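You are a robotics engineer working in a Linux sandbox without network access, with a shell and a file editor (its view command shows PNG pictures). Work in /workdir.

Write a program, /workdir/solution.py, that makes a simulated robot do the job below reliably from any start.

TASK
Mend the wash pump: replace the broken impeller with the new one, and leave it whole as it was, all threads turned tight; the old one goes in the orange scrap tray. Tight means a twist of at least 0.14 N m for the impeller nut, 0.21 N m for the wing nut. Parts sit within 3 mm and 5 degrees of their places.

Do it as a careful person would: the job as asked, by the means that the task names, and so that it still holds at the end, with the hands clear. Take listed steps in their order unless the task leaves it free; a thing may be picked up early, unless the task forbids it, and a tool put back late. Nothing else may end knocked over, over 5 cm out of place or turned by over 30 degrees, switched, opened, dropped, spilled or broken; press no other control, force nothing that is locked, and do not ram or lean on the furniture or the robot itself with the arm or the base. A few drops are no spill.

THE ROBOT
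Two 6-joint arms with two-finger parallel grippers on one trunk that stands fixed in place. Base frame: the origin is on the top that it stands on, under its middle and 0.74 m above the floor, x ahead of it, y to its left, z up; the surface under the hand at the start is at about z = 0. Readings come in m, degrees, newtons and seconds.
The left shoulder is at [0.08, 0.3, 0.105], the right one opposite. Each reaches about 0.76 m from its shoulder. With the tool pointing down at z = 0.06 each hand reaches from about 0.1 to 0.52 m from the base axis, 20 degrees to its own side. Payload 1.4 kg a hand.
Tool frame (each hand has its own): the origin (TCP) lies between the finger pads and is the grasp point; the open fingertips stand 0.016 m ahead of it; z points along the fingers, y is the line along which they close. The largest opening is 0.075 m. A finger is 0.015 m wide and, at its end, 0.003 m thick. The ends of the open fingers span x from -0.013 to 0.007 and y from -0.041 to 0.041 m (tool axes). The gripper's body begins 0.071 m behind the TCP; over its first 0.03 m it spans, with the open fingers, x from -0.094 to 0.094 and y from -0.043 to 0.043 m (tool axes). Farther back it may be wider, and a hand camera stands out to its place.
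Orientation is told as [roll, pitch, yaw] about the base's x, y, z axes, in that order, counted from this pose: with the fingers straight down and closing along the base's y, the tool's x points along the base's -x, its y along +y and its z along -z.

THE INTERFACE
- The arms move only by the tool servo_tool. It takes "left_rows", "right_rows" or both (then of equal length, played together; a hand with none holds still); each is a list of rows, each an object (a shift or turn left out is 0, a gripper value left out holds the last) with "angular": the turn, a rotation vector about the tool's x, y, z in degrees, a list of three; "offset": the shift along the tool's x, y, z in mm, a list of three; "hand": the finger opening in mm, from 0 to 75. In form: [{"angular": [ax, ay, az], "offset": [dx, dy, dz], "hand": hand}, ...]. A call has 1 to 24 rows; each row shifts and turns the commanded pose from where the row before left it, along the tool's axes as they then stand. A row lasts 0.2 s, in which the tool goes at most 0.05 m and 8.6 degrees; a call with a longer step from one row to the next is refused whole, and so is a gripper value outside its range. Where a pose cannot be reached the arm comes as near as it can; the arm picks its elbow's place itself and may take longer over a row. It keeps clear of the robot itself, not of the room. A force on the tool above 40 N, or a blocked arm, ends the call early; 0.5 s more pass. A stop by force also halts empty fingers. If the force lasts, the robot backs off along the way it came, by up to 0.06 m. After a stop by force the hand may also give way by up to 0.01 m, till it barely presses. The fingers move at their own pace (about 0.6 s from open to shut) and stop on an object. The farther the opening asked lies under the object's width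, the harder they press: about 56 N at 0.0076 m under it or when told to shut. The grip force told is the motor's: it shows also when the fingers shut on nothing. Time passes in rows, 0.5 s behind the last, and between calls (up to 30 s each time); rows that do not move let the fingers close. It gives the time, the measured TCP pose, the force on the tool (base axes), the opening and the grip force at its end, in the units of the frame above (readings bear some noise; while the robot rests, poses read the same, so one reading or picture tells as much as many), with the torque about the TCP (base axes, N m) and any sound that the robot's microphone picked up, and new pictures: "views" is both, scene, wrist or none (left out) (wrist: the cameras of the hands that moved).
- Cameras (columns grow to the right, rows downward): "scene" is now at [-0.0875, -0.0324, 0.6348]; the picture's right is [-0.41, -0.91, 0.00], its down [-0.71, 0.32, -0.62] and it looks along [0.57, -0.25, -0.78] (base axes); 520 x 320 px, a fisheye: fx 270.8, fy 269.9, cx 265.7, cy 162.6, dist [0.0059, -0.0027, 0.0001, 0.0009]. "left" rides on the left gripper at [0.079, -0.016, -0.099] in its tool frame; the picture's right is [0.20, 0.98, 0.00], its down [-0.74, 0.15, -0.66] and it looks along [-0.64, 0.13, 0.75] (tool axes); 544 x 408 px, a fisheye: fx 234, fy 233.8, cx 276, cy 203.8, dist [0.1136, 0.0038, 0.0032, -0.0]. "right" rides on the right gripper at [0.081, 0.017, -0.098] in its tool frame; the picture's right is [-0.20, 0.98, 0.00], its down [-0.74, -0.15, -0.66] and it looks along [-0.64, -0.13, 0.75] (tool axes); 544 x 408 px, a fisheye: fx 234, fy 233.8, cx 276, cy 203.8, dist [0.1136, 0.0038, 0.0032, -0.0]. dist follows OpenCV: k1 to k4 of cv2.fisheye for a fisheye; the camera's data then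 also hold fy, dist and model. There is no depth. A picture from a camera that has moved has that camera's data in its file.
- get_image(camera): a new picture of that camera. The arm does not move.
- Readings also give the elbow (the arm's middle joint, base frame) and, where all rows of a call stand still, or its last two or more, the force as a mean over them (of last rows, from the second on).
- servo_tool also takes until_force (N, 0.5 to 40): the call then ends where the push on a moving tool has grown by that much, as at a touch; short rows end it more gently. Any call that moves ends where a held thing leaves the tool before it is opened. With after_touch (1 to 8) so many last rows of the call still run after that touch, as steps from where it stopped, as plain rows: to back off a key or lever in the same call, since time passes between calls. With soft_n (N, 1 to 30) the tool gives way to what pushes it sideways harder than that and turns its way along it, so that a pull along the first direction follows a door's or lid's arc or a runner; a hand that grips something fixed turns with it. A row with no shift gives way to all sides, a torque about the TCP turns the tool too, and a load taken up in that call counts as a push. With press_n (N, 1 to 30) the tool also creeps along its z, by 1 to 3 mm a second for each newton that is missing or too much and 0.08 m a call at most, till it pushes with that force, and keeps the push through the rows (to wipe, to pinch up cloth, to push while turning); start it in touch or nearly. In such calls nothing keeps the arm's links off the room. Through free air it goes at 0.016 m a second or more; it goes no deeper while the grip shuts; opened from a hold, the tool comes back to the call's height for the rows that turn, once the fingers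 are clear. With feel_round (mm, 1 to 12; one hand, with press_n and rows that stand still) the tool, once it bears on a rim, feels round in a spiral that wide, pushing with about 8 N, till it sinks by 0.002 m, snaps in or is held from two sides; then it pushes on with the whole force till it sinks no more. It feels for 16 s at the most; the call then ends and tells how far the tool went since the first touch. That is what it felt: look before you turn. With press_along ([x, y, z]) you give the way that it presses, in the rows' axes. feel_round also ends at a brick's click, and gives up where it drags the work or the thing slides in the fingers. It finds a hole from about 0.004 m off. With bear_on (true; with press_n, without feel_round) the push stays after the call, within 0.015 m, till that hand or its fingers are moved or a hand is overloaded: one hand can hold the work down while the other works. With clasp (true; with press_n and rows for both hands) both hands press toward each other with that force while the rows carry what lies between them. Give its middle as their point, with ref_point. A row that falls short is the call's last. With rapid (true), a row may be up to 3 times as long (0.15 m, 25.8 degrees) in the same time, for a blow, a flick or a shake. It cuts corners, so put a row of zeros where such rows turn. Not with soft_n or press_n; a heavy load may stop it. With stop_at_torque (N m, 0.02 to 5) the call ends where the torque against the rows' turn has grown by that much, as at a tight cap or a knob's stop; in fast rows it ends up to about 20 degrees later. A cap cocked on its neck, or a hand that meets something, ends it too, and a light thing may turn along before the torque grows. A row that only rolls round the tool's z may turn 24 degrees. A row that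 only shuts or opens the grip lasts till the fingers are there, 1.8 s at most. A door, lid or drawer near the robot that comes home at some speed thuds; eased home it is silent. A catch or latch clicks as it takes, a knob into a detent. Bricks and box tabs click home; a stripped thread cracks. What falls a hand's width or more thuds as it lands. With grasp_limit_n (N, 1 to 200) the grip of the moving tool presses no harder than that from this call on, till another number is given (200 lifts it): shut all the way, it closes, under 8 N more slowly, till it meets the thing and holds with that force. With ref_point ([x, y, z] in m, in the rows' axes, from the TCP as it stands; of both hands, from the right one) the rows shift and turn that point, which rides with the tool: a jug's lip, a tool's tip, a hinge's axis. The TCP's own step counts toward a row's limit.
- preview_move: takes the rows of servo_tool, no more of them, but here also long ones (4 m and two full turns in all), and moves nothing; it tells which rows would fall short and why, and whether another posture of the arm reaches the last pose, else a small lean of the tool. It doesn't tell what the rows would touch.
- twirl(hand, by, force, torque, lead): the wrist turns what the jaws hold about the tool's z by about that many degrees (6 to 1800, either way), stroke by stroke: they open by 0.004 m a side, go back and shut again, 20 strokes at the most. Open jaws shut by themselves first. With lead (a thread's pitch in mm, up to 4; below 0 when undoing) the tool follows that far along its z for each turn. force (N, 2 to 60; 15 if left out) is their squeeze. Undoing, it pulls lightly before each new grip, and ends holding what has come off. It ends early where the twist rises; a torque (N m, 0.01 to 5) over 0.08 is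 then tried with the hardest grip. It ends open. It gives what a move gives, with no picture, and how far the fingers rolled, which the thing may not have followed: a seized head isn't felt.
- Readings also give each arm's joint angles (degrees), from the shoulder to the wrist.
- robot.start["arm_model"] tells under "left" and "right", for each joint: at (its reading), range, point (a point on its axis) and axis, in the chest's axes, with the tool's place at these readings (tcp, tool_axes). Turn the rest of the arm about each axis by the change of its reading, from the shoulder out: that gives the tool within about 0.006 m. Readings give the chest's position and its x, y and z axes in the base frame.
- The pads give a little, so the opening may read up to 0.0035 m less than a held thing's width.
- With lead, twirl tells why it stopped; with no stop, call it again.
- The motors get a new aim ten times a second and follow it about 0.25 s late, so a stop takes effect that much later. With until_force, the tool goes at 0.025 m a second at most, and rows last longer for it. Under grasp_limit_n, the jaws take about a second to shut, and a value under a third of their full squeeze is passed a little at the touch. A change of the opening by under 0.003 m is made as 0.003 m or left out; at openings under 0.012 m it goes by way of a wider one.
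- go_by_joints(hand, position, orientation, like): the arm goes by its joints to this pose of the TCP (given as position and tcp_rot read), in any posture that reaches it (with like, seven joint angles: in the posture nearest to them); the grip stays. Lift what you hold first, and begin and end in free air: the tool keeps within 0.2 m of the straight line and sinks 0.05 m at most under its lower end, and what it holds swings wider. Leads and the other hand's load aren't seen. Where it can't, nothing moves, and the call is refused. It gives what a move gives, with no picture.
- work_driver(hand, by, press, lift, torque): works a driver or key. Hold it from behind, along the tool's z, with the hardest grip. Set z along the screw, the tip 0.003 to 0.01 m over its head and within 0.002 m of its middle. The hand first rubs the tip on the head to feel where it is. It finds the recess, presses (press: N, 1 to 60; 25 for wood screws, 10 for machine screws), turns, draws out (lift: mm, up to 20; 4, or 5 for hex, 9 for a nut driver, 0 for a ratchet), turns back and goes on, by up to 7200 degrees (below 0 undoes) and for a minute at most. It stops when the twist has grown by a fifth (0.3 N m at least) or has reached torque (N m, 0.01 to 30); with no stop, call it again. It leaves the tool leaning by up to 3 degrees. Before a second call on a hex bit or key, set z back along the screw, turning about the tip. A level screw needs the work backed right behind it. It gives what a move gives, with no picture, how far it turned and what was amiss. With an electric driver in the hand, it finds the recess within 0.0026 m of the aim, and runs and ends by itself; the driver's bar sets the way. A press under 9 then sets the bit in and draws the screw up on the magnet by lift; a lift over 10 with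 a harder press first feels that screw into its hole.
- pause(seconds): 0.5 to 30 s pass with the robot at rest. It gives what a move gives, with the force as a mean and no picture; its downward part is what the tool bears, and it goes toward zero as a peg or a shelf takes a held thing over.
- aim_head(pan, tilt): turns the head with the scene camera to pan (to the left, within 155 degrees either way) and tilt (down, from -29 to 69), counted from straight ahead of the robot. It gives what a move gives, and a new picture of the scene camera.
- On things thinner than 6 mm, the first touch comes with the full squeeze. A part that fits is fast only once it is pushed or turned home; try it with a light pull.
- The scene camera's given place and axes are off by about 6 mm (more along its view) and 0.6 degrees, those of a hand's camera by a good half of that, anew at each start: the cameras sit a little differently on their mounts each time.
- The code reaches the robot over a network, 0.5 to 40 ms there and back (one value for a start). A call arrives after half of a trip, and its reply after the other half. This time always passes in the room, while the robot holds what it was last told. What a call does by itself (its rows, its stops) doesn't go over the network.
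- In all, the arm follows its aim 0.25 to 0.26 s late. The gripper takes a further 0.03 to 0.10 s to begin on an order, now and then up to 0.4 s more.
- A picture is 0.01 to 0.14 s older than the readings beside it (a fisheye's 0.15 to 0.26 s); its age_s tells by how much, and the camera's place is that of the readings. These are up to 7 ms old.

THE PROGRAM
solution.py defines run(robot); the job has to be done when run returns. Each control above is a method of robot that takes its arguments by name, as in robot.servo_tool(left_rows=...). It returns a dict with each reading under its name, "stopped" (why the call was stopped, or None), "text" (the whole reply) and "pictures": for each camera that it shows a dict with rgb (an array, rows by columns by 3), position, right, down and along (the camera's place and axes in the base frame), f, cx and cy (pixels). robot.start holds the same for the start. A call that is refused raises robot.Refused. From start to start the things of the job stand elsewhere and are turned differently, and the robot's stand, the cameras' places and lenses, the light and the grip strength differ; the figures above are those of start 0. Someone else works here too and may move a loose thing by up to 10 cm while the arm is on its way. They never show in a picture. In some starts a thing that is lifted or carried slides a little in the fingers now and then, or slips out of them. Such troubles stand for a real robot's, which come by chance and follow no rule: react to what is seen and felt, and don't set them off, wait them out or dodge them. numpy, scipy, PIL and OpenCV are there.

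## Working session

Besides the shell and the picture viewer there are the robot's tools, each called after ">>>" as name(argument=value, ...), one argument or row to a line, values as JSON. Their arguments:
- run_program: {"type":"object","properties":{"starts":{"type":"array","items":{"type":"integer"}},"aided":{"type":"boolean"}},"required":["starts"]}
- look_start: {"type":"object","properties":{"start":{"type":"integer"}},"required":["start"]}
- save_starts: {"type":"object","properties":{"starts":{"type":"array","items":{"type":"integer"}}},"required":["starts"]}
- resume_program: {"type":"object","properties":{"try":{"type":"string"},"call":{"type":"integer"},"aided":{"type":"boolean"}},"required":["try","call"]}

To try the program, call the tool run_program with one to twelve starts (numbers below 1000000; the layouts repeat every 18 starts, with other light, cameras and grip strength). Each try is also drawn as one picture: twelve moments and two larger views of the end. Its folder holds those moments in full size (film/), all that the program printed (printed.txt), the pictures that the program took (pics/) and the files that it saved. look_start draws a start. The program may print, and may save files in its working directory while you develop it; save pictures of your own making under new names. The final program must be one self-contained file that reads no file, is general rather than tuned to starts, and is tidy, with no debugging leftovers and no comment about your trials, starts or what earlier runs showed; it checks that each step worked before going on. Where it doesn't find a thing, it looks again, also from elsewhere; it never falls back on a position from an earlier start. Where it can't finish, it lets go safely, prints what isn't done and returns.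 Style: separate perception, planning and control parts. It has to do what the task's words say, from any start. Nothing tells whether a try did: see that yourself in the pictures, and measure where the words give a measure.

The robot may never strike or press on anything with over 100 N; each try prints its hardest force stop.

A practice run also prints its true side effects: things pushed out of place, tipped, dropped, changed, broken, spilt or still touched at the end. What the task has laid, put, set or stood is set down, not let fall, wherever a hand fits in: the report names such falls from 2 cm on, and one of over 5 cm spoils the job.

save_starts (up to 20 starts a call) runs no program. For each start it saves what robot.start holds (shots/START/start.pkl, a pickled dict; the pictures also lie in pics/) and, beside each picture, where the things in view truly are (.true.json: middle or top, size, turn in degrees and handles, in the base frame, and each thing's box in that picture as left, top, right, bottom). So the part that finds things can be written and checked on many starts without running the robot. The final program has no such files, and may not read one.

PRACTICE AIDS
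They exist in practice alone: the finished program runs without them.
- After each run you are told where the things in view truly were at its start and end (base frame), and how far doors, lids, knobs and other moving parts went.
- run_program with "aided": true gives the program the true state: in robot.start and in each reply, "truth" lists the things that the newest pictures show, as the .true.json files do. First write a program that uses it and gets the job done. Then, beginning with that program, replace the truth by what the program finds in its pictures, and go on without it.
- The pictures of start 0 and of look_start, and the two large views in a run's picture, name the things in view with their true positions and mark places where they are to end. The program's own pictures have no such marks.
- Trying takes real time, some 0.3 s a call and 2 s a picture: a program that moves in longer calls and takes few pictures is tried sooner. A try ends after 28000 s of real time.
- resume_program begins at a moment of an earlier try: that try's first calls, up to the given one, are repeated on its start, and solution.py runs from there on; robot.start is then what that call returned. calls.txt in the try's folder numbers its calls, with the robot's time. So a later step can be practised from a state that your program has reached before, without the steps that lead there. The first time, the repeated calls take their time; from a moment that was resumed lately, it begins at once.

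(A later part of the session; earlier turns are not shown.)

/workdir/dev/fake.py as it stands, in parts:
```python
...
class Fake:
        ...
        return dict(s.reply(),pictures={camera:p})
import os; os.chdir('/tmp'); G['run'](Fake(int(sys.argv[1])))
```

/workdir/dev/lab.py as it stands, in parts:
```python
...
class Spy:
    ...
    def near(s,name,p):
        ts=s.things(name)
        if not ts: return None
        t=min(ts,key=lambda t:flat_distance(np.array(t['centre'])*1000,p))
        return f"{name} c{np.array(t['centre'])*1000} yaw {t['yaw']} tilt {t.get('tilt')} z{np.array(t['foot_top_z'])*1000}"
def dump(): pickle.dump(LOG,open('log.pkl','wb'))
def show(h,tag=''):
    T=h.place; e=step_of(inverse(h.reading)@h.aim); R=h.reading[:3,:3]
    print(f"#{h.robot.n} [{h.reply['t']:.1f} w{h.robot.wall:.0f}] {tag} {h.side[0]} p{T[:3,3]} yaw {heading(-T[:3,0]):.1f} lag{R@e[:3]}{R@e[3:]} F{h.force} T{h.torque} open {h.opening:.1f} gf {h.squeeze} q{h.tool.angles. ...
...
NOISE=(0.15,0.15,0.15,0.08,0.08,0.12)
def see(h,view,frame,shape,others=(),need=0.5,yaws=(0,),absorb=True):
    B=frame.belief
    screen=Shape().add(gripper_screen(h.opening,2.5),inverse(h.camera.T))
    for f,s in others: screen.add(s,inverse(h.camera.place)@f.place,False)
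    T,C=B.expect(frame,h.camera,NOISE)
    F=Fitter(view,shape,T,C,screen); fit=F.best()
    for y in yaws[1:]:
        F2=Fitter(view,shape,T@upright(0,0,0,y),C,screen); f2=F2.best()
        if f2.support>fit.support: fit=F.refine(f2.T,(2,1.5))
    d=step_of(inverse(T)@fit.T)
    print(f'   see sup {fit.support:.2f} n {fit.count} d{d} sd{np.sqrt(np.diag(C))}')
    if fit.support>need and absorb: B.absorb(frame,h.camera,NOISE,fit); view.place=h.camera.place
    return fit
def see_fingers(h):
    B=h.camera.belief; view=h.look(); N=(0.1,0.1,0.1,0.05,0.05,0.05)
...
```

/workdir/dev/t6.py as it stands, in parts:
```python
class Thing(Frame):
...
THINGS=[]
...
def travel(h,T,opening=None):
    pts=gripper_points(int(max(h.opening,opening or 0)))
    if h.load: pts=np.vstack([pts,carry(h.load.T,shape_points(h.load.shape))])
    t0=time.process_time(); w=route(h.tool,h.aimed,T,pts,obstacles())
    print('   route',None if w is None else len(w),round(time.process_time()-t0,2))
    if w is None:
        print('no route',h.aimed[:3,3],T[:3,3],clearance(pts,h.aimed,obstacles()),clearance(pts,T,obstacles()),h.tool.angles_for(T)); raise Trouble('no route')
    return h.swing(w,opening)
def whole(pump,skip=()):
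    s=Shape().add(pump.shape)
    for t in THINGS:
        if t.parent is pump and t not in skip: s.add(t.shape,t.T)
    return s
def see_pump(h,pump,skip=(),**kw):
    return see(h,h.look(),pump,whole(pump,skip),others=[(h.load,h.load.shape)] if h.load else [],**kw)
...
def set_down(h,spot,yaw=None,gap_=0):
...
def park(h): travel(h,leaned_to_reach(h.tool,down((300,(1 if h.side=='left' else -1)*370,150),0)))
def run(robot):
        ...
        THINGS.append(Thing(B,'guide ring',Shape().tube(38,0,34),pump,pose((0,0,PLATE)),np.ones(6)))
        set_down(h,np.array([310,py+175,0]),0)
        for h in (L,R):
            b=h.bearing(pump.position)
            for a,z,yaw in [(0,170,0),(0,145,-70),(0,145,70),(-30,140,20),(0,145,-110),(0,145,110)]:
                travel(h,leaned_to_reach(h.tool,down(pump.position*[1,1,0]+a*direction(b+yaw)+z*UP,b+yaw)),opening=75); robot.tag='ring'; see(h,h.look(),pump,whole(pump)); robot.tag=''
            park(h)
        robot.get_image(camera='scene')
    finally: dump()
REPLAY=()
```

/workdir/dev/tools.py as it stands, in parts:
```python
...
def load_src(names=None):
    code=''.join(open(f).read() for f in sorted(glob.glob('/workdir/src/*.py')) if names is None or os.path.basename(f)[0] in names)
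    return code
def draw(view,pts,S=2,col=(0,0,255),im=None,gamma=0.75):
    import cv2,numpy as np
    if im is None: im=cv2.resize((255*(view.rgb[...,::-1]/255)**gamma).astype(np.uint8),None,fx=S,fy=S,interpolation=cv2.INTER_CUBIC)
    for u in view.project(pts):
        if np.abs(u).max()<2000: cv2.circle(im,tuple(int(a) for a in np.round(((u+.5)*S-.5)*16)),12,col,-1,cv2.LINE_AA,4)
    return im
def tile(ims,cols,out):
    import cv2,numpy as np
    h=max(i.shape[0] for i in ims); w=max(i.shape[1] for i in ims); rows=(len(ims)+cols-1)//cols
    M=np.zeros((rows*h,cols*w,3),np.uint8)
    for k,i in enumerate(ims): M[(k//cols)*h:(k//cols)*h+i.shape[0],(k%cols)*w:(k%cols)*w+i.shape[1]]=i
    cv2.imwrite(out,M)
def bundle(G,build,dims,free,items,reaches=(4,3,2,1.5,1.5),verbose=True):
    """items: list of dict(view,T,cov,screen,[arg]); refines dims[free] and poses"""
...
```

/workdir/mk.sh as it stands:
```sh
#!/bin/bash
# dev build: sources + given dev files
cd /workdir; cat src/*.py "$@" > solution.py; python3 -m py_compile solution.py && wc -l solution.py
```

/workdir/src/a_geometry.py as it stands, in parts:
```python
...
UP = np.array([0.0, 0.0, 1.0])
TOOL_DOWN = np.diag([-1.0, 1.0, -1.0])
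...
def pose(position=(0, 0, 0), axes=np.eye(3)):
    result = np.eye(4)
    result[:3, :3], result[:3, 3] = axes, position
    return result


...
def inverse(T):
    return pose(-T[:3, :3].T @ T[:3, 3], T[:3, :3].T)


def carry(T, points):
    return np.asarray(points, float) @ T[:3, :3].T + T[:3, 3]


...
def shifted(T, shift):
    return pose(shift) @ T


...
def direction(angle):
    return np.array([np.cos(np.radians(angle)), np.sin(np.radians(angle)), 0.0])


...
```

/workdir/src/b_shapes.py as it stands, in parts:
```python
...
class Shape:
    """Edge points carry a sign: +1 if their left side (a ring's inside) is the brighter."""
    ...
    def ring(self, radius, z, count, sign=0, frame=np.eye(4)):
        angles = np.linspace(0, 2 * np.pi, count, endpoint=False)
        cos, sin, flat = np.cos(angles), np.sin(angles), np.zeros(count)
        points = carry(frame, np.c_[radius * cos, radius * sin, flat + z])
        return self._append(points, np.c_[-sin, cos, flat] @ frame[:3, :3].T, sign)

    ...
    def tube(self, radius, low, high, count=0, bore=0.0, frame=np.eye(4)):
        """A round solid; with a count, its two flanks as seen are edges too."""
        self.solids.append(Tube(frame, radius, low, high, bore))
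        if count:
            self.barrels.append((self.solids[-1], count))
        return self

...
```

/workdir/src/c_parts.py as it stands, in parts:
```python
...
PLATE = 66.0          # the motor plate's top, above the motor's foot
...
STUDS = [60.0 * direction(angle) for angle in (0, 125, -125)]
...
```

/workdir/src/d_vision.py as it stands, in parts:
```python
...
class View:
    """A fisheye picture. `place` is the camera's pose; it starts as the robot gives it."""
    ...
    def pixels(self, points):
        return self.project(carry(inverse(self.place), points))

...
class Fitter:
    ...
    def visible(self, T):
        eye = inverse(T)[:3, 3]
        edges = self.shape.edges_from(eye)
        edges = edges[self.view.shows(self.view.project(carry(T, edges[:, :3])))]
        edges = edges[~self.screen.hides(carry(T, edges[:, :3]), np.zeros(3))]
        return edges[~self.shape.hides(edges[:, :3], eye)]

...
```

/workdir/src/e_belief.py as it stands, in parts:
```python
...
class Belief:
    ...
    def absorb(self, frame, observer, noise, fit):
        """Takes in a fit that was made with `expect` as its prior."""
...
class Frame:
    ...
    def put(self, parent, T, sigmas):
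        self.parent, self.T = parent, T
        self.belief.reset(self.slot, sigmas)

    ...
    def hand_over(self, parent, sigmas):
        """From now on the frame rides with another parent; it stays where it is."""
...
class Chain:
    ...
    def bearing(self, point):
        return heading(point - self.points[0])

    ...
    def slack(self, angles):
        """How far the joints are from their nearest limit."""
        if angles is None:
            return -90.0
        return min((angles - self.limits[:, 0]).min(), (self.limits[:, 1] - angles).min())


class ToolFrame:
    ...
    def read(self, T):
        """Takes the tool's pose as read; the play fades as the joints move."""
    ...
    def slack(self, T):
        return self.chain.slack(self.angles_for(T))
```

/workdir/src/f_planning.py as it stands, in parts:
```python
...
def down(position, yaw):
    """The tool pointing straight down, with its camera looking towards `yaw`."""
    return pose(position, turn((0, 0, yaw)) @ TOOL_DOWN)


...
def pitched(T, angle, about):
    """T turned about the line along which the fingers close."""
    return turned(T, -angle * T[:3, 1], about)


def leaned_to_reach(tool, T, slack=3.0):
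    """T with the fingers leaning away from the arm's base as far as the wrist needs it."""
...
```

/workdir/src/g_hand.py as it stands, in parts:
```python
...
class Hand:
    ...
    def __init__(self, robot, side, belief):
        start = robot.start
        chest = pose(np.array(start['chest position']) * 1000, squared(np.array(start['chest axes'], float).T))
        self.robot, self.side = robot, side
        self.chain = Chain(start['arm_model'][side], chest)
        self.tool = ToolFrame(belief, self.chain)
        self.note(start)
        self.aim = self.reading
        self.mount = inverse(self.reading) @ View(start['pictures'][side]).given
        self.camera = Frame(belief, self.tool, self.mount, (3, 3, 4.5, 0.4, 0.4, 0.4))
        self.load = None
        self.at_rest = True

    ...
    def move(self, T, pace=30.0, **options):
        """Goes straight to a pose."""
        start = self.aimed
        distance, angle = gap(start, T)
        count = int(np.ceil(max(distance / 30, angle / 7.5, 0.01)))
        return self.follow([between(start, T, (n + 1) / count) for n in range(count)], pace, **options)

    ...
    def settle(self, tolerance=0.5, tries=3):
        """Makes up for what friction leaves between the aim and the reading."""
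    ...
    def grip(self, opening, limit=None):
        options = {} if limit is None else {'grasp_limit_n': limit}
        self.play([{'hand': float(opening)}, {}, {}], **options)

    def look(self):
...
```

```bash
cd /workdir; sed -n '/^lean/,/released/p' runs/007_start5/printed.txt | cut -c1-200 | head -32; cat > dev/crop.py <<'EOF'
"""crop.py try out cols scale half  'python filter on e'  [x y z]: crops around a base point (or the fingers)"""
import pickle,cv2,numpy as np,sys
sys.path.insert(0,'/workdir/dev')
from tools import *
exec(load_src('abcd'))
run,out,cols,S,half,flt=sys.argv[1:7]; S=float(S); half=int(half)
L=pickle.load(open(f'/workdir/runs/{run}/log.pkl','rb')); ims=[]
for e in L:
    for cam,p in e['r'].get('pictures',{}).items():
        n=e['n']; tag=e['tag']
        if not eval(flt): continue
        v=View(p); c=v.pixels(np.array([float(a) for a in sys.argv[7:10]])) if len(sys.argv)>7 else np.array([280,175.])
        c=np.clip(np.round(c).astype(int),half,v.size-half)
        im=p['rgb'][c[1]-half:c[1]+half,c[0]-half:c[0]+half,::-1]; im=cv2.resize((255*(im/255)**.7).astype(np.uint8),None,fx=S,fy=S,interpolation=cv2.INTER_CUBIC)
        cv2.putText(im,f'{n}{cam[0]}',(5,20),0,.7,(0,255,255),2); ims.append(im)
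print(len(ims)); tile(ims,int(cols),out)
EOF
python3 dev/crop.py 007_start5 v/a.png 4 2.2 100 "tag=='ring'" 260 50 90
```

```text
lean 10
   route 2 0.31
   see sup 0.78 n 232 d[ 1.69 -0.33  0.13 -0.13 -0.13 -0.03] sd[1.53 1.59 0.81 0.27 0.26 0.27]
   see sup 0.75 n 192 d[ 0.87 -0.21  0.23 -0.11 -0.06  0.11] sd[1.04 1.15 0.63 0.22 0.2  0.22]
#179 [351.5 w734] at neck l p[262.62  46.01 130.34] yaw -51.3 lag[-0.59 -0.38  1.  ][ 0.02 -0.06 -0.23] F[ 1.3  -1.94  0.66] T[ 0.03 -0.03  0.02] open 70.2 gf 0.0 q[50. 13. 88. 71. 91. -4.]
#181 [353.4 w738] grip l p[262.22  45.42 130.75] yaw -51.5 lag[-0.19  0.22  0.6 ][ 0.02 -0.06 -0.03] F[-0.1   0.19 -0.27] T[-0.03  0.02  0.01] open 43.9 gf 36.1 q[51. 13. 88. 71. 91. -4.]
#183 [354.6 w742] lift 5 l p[262.38  44.68 135.58] yaw -51.5 lag[-0.39  0.    0.39][0.15 0.1  0.03] F[-1.57  2.08 -2.6 ] T[ 0.   -0.03  0.02] open 43.9 gf 36.0 q[51. 13. 87. 72. 91. -4.]
pump housing c[254.  50. 109.] yaw -90.0 tilt 0 z[ 79. 139.] wash pump motor c[260.  50.  65.] yaw -90.0 tilt 0 z[  8. 121.]
   see sup 0.76 n 137 d[-0.88 -0.26 -0.04  0.11  0.33 -0.09] sd[0.65 0.66 0.53 0.35 0.35 0.41]
#185 [356.2 w747] lift 20 l p[262.6  44.7 150.6] yaw -51.6 lag[-0.57 -0.05  0.38][0.14 0.22 0.1 ] F[-1.06  1.56 -2.3 ] T[-0.03 -0.04  0.  ] open 43.9 gf 36.2 q[51. 13. 83. 75. 91. -4.]
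pump housing c[254.  50. 124.] yaw -90.0 tilt 0 z[ 94. 154.] wash pump motor c[260.  50.  65.] yaw -90.0 tilt 0 z[  8. 121.]
   see sup 0.73 n 137 d[-0.14 -0.05 -0.06  0.    0.11 -0.04] sd[0.26 0.25 0.26 0.19 0.21 0.2 ]
#187 [358.0 w751] lift 40 l p[262.7   44.61 170.83] yaw -51.6 lag[-0.68  0.05  0.16][0.24 0.31 0.09] F[-1.69  1.75 -2.76] T[ 0.   -0.02  0.01] open 43.9 gf 36.3 q[51. 14. 78. 80. 91. -4.]
pump housing c[254.  50. 144.] yaw -90.0 tilt 0 z[114. 174.] wash pump motor c[260.  50.  65.] yaw -90.0 tilt 0 z[  8. 121.]
   see sup 0.74 n 137 d[-0.07 -0.05 -0.06 -0.02  0.06 -0.03] sd[0.22 0.21 0.22 0.16 0.17 0.17]
#189 [359.9 w756] lift 58 l p[263.15  44.74 188.44] yaw -51.6 lag[-1.14 -0.06  0.53][0.18 0.27 0.09] F[-1.24  2.14 -2.87] T[-0.01 -0.05  0.  ] open 43.9 gf 35.8 q[51. 15. 72. 85. 91. -4.]
pump housing c[254.  49. 161.] yaw -90.0 tilt 0 z[131. 192.] wash pump motor c[260.  50.  65.] yaw -90.0 tilt 0 z[  8. 121.]
   see sup 0.72 n 137 d[-0.02 -0.05 -0.06 -0.02  0.03  0.01] sd[0.2  0.2  0.2  0.14 0.15 0.16]
   route 2 0.11
#192 [363.0 w764] hover l p[309.77 225.37  87.71] yaw -49.9 lag[ 0.86 -0.78  2.04][-0.36 -0.22 -0.04] F[ 1.08 -0.56 -0.79] T[0.02 0.01 0.03] open 43.9 gf 35.4 q[ 18.  -1. 113.  61.  86. -35.]
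#194 [365.3 w768] near l p[311.06 224.39  69.5 ] yaw -49.8 lag[-0.59  0.03  0.33][ 0.18  0.06 -0.1 ] F[-1.34  0.02 -1.82] T[ 0.02 -0.01 -0.02] open 43.9 gf 36.4 q[ 18.  -0. 116.  57.  86. -35.]
#195 [366.8 w770] down -1.5 l p[312.17 224.88  64.93] yaw -49.7 lag[-1.67 -0.47 -1.6 ][ 0.19  0.06 -0.2 ] F[-0.11 -0.25 -0.27] T[ 0.02  0.01 -0.02] open 43.9 gf 35.8 q[ 17.   0. 117.  55.  86. -35.]
pump housing c[302. 231.  40.] yaw -88.0 tilt 1 z[ 9. 72.] believed [311.77 225.27   8.13]
#196 [367.9 w772] down -3.5 l p[312.66 224.78  63.25] yaw -49.7 lag[-2.17 -0.37 -1.91][ 0.19  0.06 -0.2 ] F[ 0.16 -0.69  1.32] T[0.1  0.1  0.01] open 43.9 gf 36.3 q[ 17.   0. 117.  55.  86. -35.]
pump housing c[302. 231.  39.] yaw -88.0 tilt 1 z[ 7. 70.] believed [312.26 225.17   6.45]
#197 [369.0 w776] down -5.5 l p[312.34 224.17  62.66] yaw -49.7 lag[-1.86  0.23 -3.32][ 0.27  0.12 -0.2 ] F[ 2.5  -0.54  6.84] T[-0.07  0.33  0.05] open 43.9 gf 35.5 q[ 18.   0. 117.  55.  86. -35.]
pump housing c[302. 231.  38.] yaw -88.0 tilt 1 z[ 8. 69.] believed [312.   224.48   5.86]
#199 [370.4 w779] released l p[311.54 224.39  61.55] yaw -49.7 lag[-1.06  0.03 -2.22][ 0.25 -0.02 -0.19] F[ 0.44 -0.28  1.88] T[ 0.02  0.03 -0.01] open 67.7 gf 0.0 q[ 18.   0. 118.  55.  86. -35.]
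12
```

View /workdir/v/a.png

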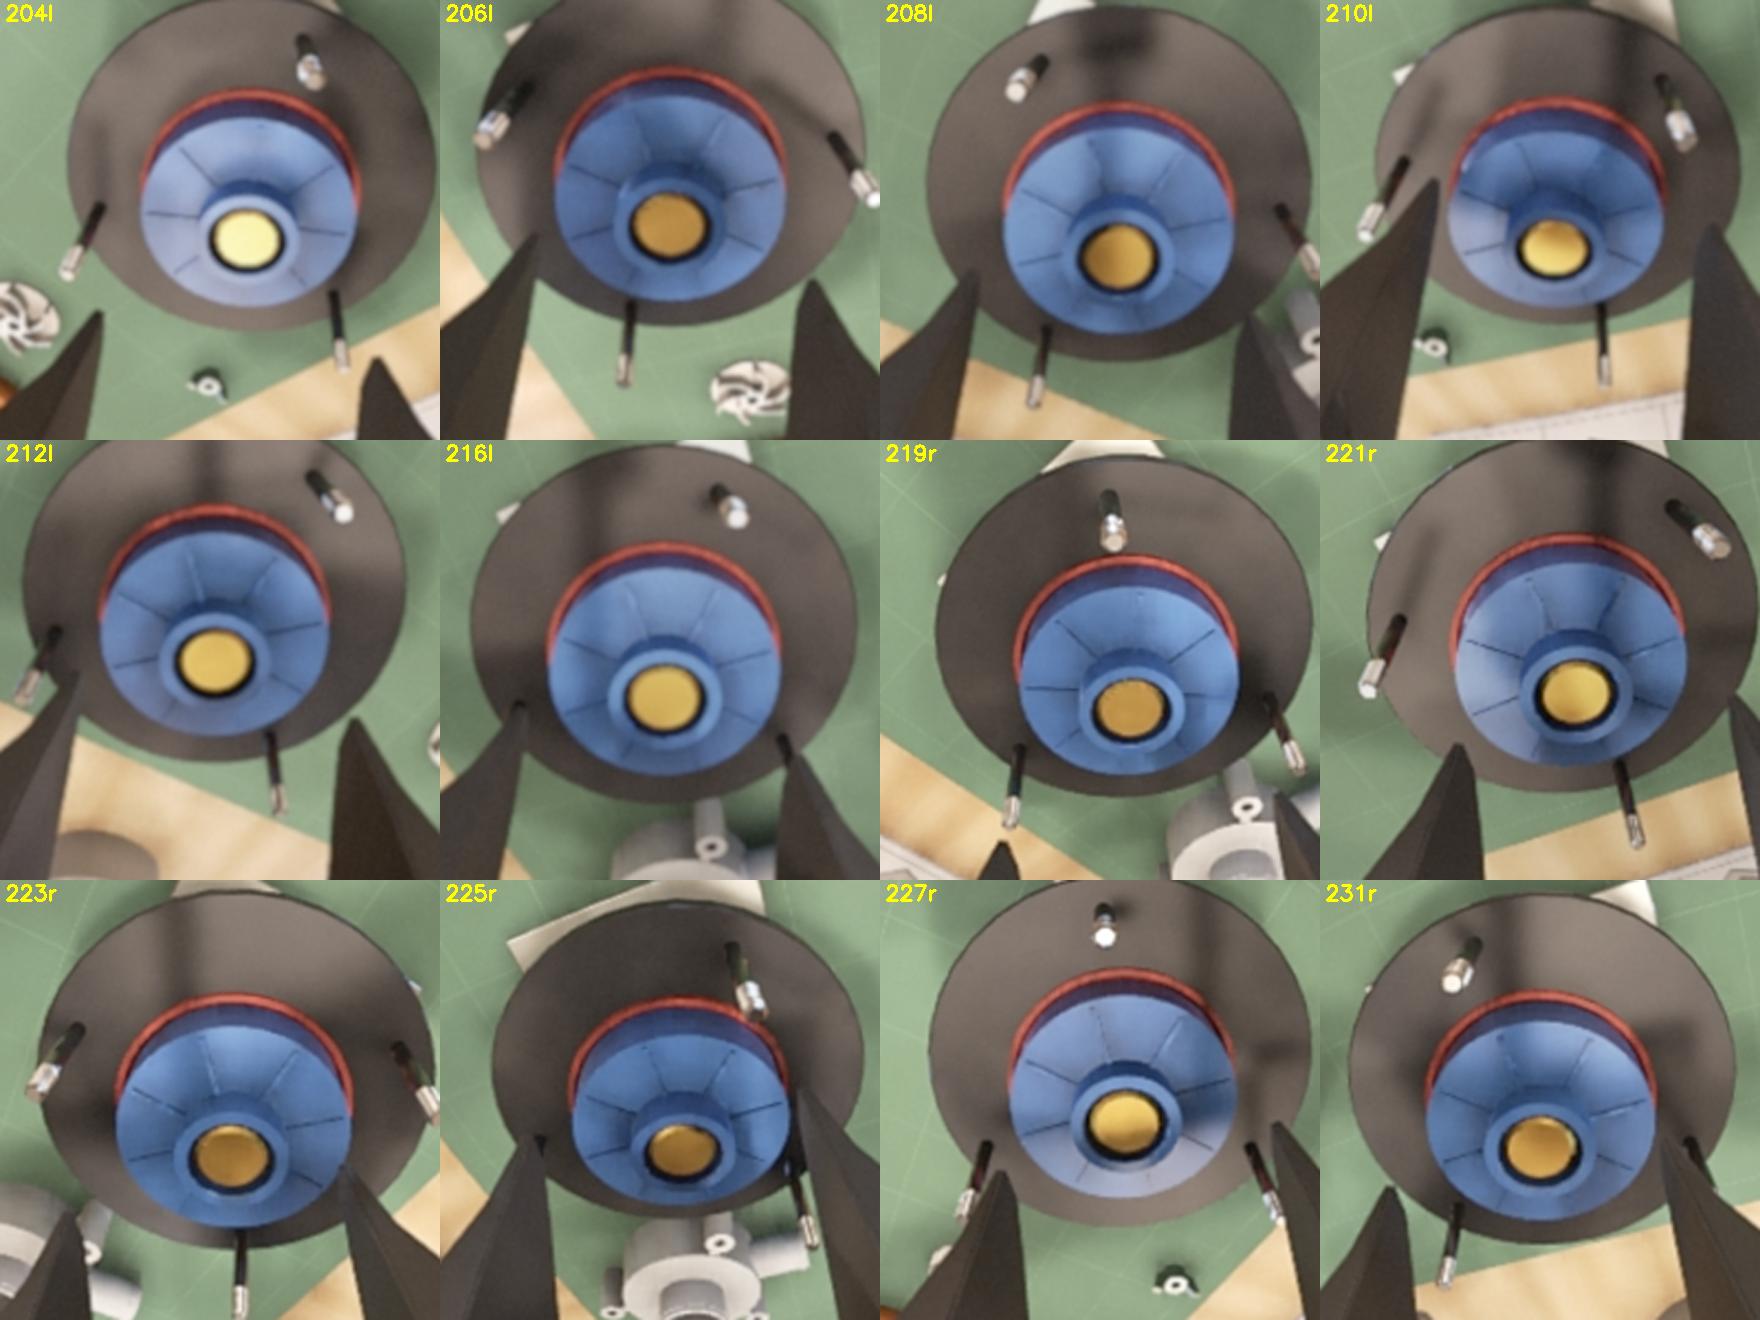

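```bash
cd /workdir; python3 - <<'EOF'
p='/workdir/dev/lab.py'; s=open(p).read()
s=s.replace("    if fit.support>need and absorb: B.absorb(frame,h.camera,NOISE,fit); view.place=h.camera.place\n","    if fit.support>need and absorb: B.absorb(frame,h.camera,NOISE,fit); view.place=h.camera.place\n    SEEN.append(dict(n=h.robot.n,tag=h.robot.tag,side=h.side,view=view,T=fit.T,cov=C,screen=screen,name=getattr(frame,'name',''),fit=fit,angles=h.tool.angles))\n")
s=s.replace("LOG=[]\n","LOG=[]; SEEN=[]\n")
s=s.replace("def dump(): pickle","def dump():\n    if not globals().get('OFFLINE'): pickle")
open(p,'w').write(s)
p='/workdir/dev/tools.py'; s=open(p).read()
s+='''
def offline(run,files,upto=10**6,quiet=True,patch=None):
    """replays a try through sources + dev files; returns the globals"""
    import io,contextlib
    G={}; exec(load_src()+''.join(open('/workdir/'+f).read() for f in files),G); G['REPLAY']=(run,upto); G['OFFLINE']=True
    if patch: patch(G)
    class Stub:
        class Refused(Exception): pass
    try:
        with contextlib.redirect_stdout(io.StringIO() if quiet else sys.stdout): G['run'](Stub())
    except AttributeError as e:
        if 'Stub' not in str(e): raise
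    return G
'''
open(p,'w').write(s)
EOF
cat > /tmp/r.py <<'EOF'
import sys; sys.path.insert(0,'/workdir/dev')
from tools import *
G=offline('007_start5',['dev/lab.py','dev/t6.py']); globals().update({k:v for k,v in G.items() if not k.startswith('__')})
items=[i for i in SEEN if i['tag']=='ring']
def build(d):
    s=Shape().ring(72,PLATE,90).tube(72,PLATE-6,PLATE)
    s.ring(d['ro'],PLATE+d['zo'],72).ring(38,PLATE+d['zr'],72).tube(38,PLATE,PLATE+d['zr'],3)
    s.ring(d['rc'],PLATE+34,40).tube(d['rc'],PLATE+d['zr'],PLATE+34,bore=d['rh']).ring(d['rh'],PLATE+34,32,-1).ring(d['rn'],d['zn'],30,1)
    for a in (0,d['a'],-d['a']):
        f=pose(d['R']*direction(a)); s.tube(d['rs'],PLATE,PLATE+40,8,frame=f).tube(d['rt'],PLATE+42,d['zt'],2,frame=f).ring(d['rt'],d['zt'],8,frame=f)
    return s
dims=dict(ro=42,zo=1.5,zr=22,rc=18,rh=13,rn=10.5,zn=98,a=125,R=60,rs=3,rt=2.5,zt=113)
bundle(G,build,dims,list(dims),items,(5,5,4,3,2,1.5,1.5))
tile([draw(i['view'],carry(i['T'],i['F'].visible(i['T'])[:,:3]),4)[:900,700:1600] for i in items[2::3]],2,'v/a.png')
EOF
time python3 /tmp/r.py
```

```text
0.674 {'ro': 41.86, 'zo': 2.98, 'zr': 22.0, 'rc': 17.58, 'rh': 13.38, 'rn': 10.49, 'zn': 98.48, 'a': 124.96, 'R': 60.06, 'rs': 2.67, 'rt': 2.37, 'zt': 113.32}
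0.747 {'ro': 41.86, 'zo': 3.36, 'zr': 22.04, 'rc': 17.46, 'rh': 13.4, 'rn': 10.46, 'zn': 98.61, 'a': 124.95, 'R': 60.05, 'rs': 2.57, 'rt': 2.3, 'zt': 113.49}
0.772 {'ro': 41.9, 'zo': 3.55, 'zr': 21.98, 'rc': 17.5, 'rh': 13.4, 'rn': 10.44, 'zn': 98.61, 'a': 124.94, 'R': 60.03, 'rs': 2.58, 'rt': 2.25, 'zt': 113.49}
0.786 {'ro': 41.93, 'zo': 3.67, 'zr': 21.96, 'rc': 17.52, 'rh': 13.39, 'rn': 10.42, 'zn': 98.65, 'a': 124.93, 'R': 60.01, 'rs': 2.6, 'rt': 2.21, 'zt': 113.51}
0.79 {'ro': 41.95, 'zo': 3.78, 'zr': 21.95, 'rc': 17.52, 'rh': 13.39, 'rn': 10.38, 'zn': 98.73, 'a': 124.91, 'R': 59.98, 'rs': 2.63, 'rt': 2.17, 'zt': 113.56}
0.787 {'ro': 41.96, 'zo': 3.84, 'zr': 21.93, 'rc': 17.51, 'rh': 13.38, 'rn': 10.34, 'zn': 98.84, 'a': 124.91, 'R': 59.97, 'rs': 2.64, 'rt': 2.14, 'zt': 113.61}
0.789 {'ro': 41.96, 'zo': 3.87, 'zr': 21.93, 'rc': 17.51, 'rh': 13.38, 'rn': 10.3, 'zn': 98.91, 'a': 124.91, 'R': 59.96, 'rs': 2.65, 'rt': 2.12, 'zt': 113.66}
sd {'ro': 0.03, 'zo': 0.17, 'zr': 0.06, 'rc': 0.03, 'rh': 0.03, 'rn': 0.04, 'zn': 0.09, 'a': 0.05, 'R': 0.04, 'rs': 0.03, 'rt': 0.04, 'zt': 0.12}
real	0m15.409s
user	0m14.305s
sys	0m0.526s
```

View /workdir/v/a.png

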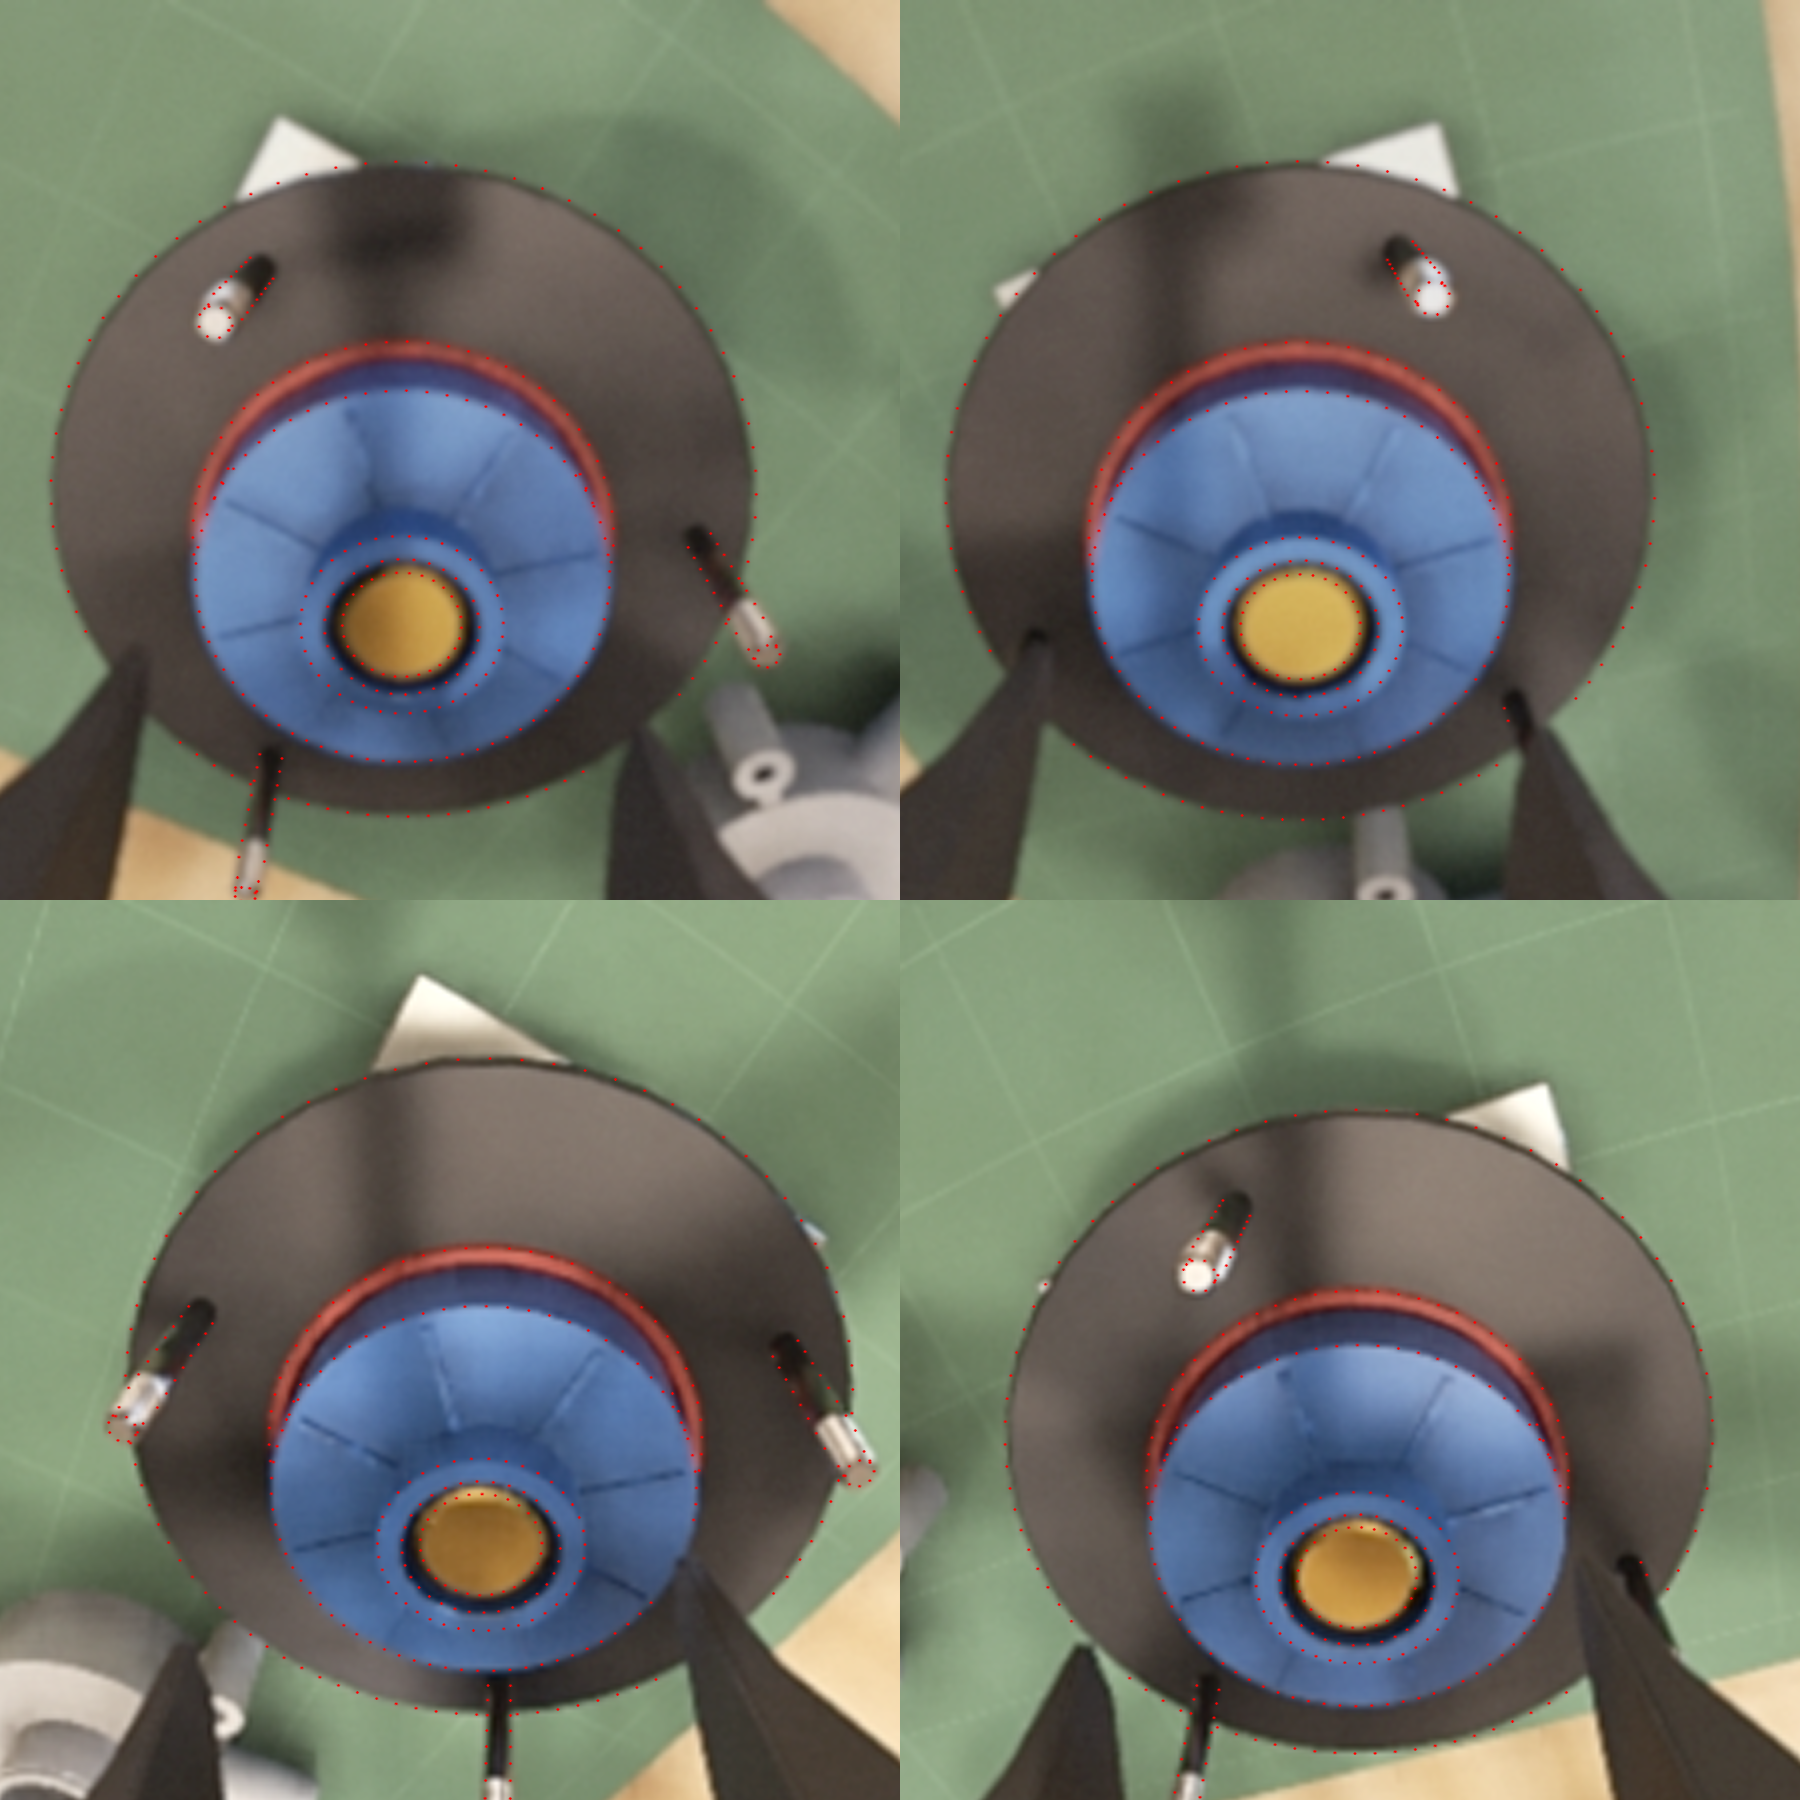

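```bash
cd /workdir; cat >> /tmp/r.py <<'EOF'
import copy
print('----')
for g in (1.0,1.5,2.2):
    its=[]
    for i in items:
        v=copy.copy(i['view']); lin=255*(v.rgb/255.)**g; v.smooth=cv2.GaussianBlur((lin*(v.rgb.mean()/lin.mean())).astype(np.float32),(0,0),0.7); its.append({**i,'view':v})
    d=dict(dims); bundle(G,build,d,list(d),its,(2,2,1.5,1.5,1.5),verbose=False); print(g,np.mean([i['fit'].support for i in its]).round(3),{k:round(x,2) for k,x in d.items()},'dz',np.mean([inverse(a['T'])[2,3]-inverse(b['T'])[2,3] for a,b in zip(its,items)]).round(2))
EOF
python3 /tmp/r.py | sed -n '/----/,$p'
```

```text
----
1.0 0.788 {'ro': 41.97, 'zo': 3.92, 'zr': 21.93, 'rc': 17.5, 'rh': 13.38, 'rn': 10.25, 'zn': 99.03, 'a': 124.93, 'R': 59.95, 'rs': 2.66, 'rt': 2.09, 'zt': 113.77} dz 0.01
1.5 0.808 {'ro': 41.96, 'zo': 3.72, 'zr': 21.64, 'rc': 17.49, 'rh': 13.54, 'rn': 10.06, 'zn': 98.75, 'a': 124.91, 'R': 60.03, 'rs': 2.78, 'rt': 2.01, 'zt': 113.6} dz -0.03
2.2 0.813 {'ro': 41.95, 'zo': 3.45, 'zr': 21.28, 'rc': 17.48, 'rh': 13.75, 'rn': 9.88, 'zn': 98.47, 'a': 124.91, 'R': 60.13, 'rs': 2.94, 'rt': 1.91, 'zt': 113.42} dz -0.05
```

```bash
cd /workdir; python3 - <<'EOF'
s=open('dev/t6.py').read()
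s=s.replace("REPLAY=()","REPLAY=('007_start5',234)")
s=s.replace("    finally: dump()","""        ring=THINGS[-1]; ring.shape=Shape().ring(38,22,72).tube(38,0,22,3).ring(17.5,34,40).tube(17.5,22,34,bore=13.4).ring(13.4,34,32,-1); ring.put(pump,pose((0,0,PLATE)),(.3,.3,.1,.1,.1,.1))
        pump.shape.ring(42,PLATE+3.7,72)
        for st in STUDS: pump.shape.tube(2.7,PLATE,PLATE+40,8,frame=pose(st))
        h=L; b=h.bearing(pump.position); c=lambda dz=0: ring.position+(41.5+dz)*UP
        for lean in range(0,45,2):
            T=lambda dz=0: pitched(down(c(dz),b),lean,c(dz)-12*UP)
            if h.tool.slack(T(56))>2: break
        print('lean',lean)
        travel(h,T(35),opening=58); see_pump(h,pump); h.move(T(),pace=10); see_pump(h,pump); h.move(T()); h.settle(); show(h,'at collar')
        h.grip(0,25); show(h,'grip'); h.look(); T0=h.place
        ring.hand_over(h.tool,(.3,.3,.3,.3,.3,.3)); h.load=ring
        for dz in (5,25,56):
            h.move(shifted(T0,(0,0,dz)),pace=5); show(h,f'lift {dz}'); v=h.look(); print(robot.near('guide ring',pump.position),robot.near('wash pump motor',pump.position))
            see(h,v,ring,ring.shape)
        set_down(h,np.array([190,py+200,0]),0)
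        THINGS.append(Thing(B,'x',Shape().tube(27,4,17).tube(11,17,32),pump,pose((0,0,PLATE)),np.ones(6)))
        b=h.bearing(pump.position)
        for a,z,yaw in [(0,160,0),(0,135,-70),(0,135,70),(-35,135,20),(20,130,-110),(20,130,110)]:
            travel(h,leaned_to_reach(h.tool,down(pump.position*[1,1,0]+a*direction(b+yaw)+z*UP,b+yaw)),opening=75); robot.tag='open'; see(h,h.look(),pump,whole(pump)); robot.tag=''
        print(robot.truth)
        park(h); h=R
        for a,d,z,pitch in [(20,135,50,20),(50,135,60,30),(90,135,60,30)]:
            travel(h,pitched(down(pump.position*[1,1,0]-d*direction(a)+z*UP,a),pitch,pump.position*[1,1,0]-d*direction(a)+z*UP)); robot.tag='label'; h.look(); robot.tag=''
        park(h)
    finally: dump()""")
open('dev/t7.py','w').write(s)
s=open('dev/fake.py').read()
s=s.replace("import os; os.chdir('/tmp'); G['run'](Fake(int(sys.argv[1])))","""import os; os.chdir('/tmp'); F=Fake(int(sys.argv[1])); G['OFFLINE']=True
if G.get('REPLAY'):
    r=[e for e in pickle.load(open(f"/workdir/runs/{G['REPLAY'][0]}/log.pkl",'rb'))[:G['REPLAY'][1]+1] if 'left_position' in e['r']][-1]['r']
    for h in F.T: F.T[h]=pose(np.array(r[h+'_position'])*1000,Rotation.from_euler('xyz',r[h+'_tcp_rot'],degrees=True).as_matrix()@TOOL_DOWN); F.r[h+'_opening']=r[h+'_opening']
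G['run'](F)""")
open('dev/fake.py','w').write(s)
EOF
./mk.sh dev/lab.py dev/t7.py; python3 dev/fake.py 5 2>&1 | sed -n '/live from/,$p' | grep -v -e 'see sup' | cut -c1-150 | tail -22
```

```text
1133 solution.py
#252 [19.7 w0] down -1.5 l p[189.1  250.94  47.93] yaw -50.2 lag[-0.  0. -0.][-0. -0.  0.] F[0.5 0.9 0.5] T[0.   0.02 0.  ] open 13.0 gf 0.1 q[ 25. -2
guide ring c[260.  50.  91.] yaw -90.0 tilt 0 z[ 74. 108.] believed [190.  250.    6.5]
#253 [20.8 w0] down -3.5 l p[189.1  250.94  45.93] yaw -50.2 lag[-0.  0. -0.][ 0. -0.  0.] F[0.5 0.9 0.5] T[0.   0.02 0.  ] open 13.0 gf 0.1 q[ 25. -2
guide ring c[260.  50.  91.] yaw -90.0 tilt 0 z[ 74. 108.] believed [190.  250.    4.5]
#254 [21.9 w0] down -5.5 l p[189.1  250.94  43.93] yaw -50.2 lag[-0.  0. -0.][-0. -0.  0.] F[0.5 0.9 0.5] T[0.   0.02 0.  ] open 13.0 gf 0.1 q[ 25. -2
guide ring c[260.  50.  91.] yaw -90.0 tilt 0 z[ 74. 108.] believed [190.  250.    2.5]
#255 [23.0 w0] down -7.5 l p[189.1  250.94  41.93] yaw -50.2 lag[-0.  0. -0.][0. 0. 0.] F[0.5 0.9 0.5] T[0.   0.02 0.  ] open 13.0 gf 0.1 q[ 25. -24. 
guide ring c[260.  50.  91.] yaw -90.0 tilt 0 z[ 74. 108.] believed [190.  250.    0.5]
#257 [24.4 w0] released l p[189.1  250.94  41.93] yaw -50.2 lag[-0.  0. -0.][0. 0. 0.] F[0.5 0.9 0.5] T[0.   0.02 0.  ] open 37.0 gf 0.1 q[ 25. -24. 1
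guide ring c[260.  50.  91.] yaw -90.0 tilt 0 z[ 74. 108.] believed [190. 250.   8.]
   route 2 0.19
   route 1 0.09
   route 1 0.17
   route 1 0.07
   route 3 0.54
   route 3 0.36
[{'name': 'new impeller', 'centre': [0.254, -0.142, 0.015], 'size': [0.054, 0.054, 0.013], 'yaw': -99.0, 'tilt': 0, 'foot_top_z': [0.008, 0.021], 'box
   route 1 0.16
   route 1 0.14
   route 1 0.07
   route 1 0.1
   route 1 0.09
```

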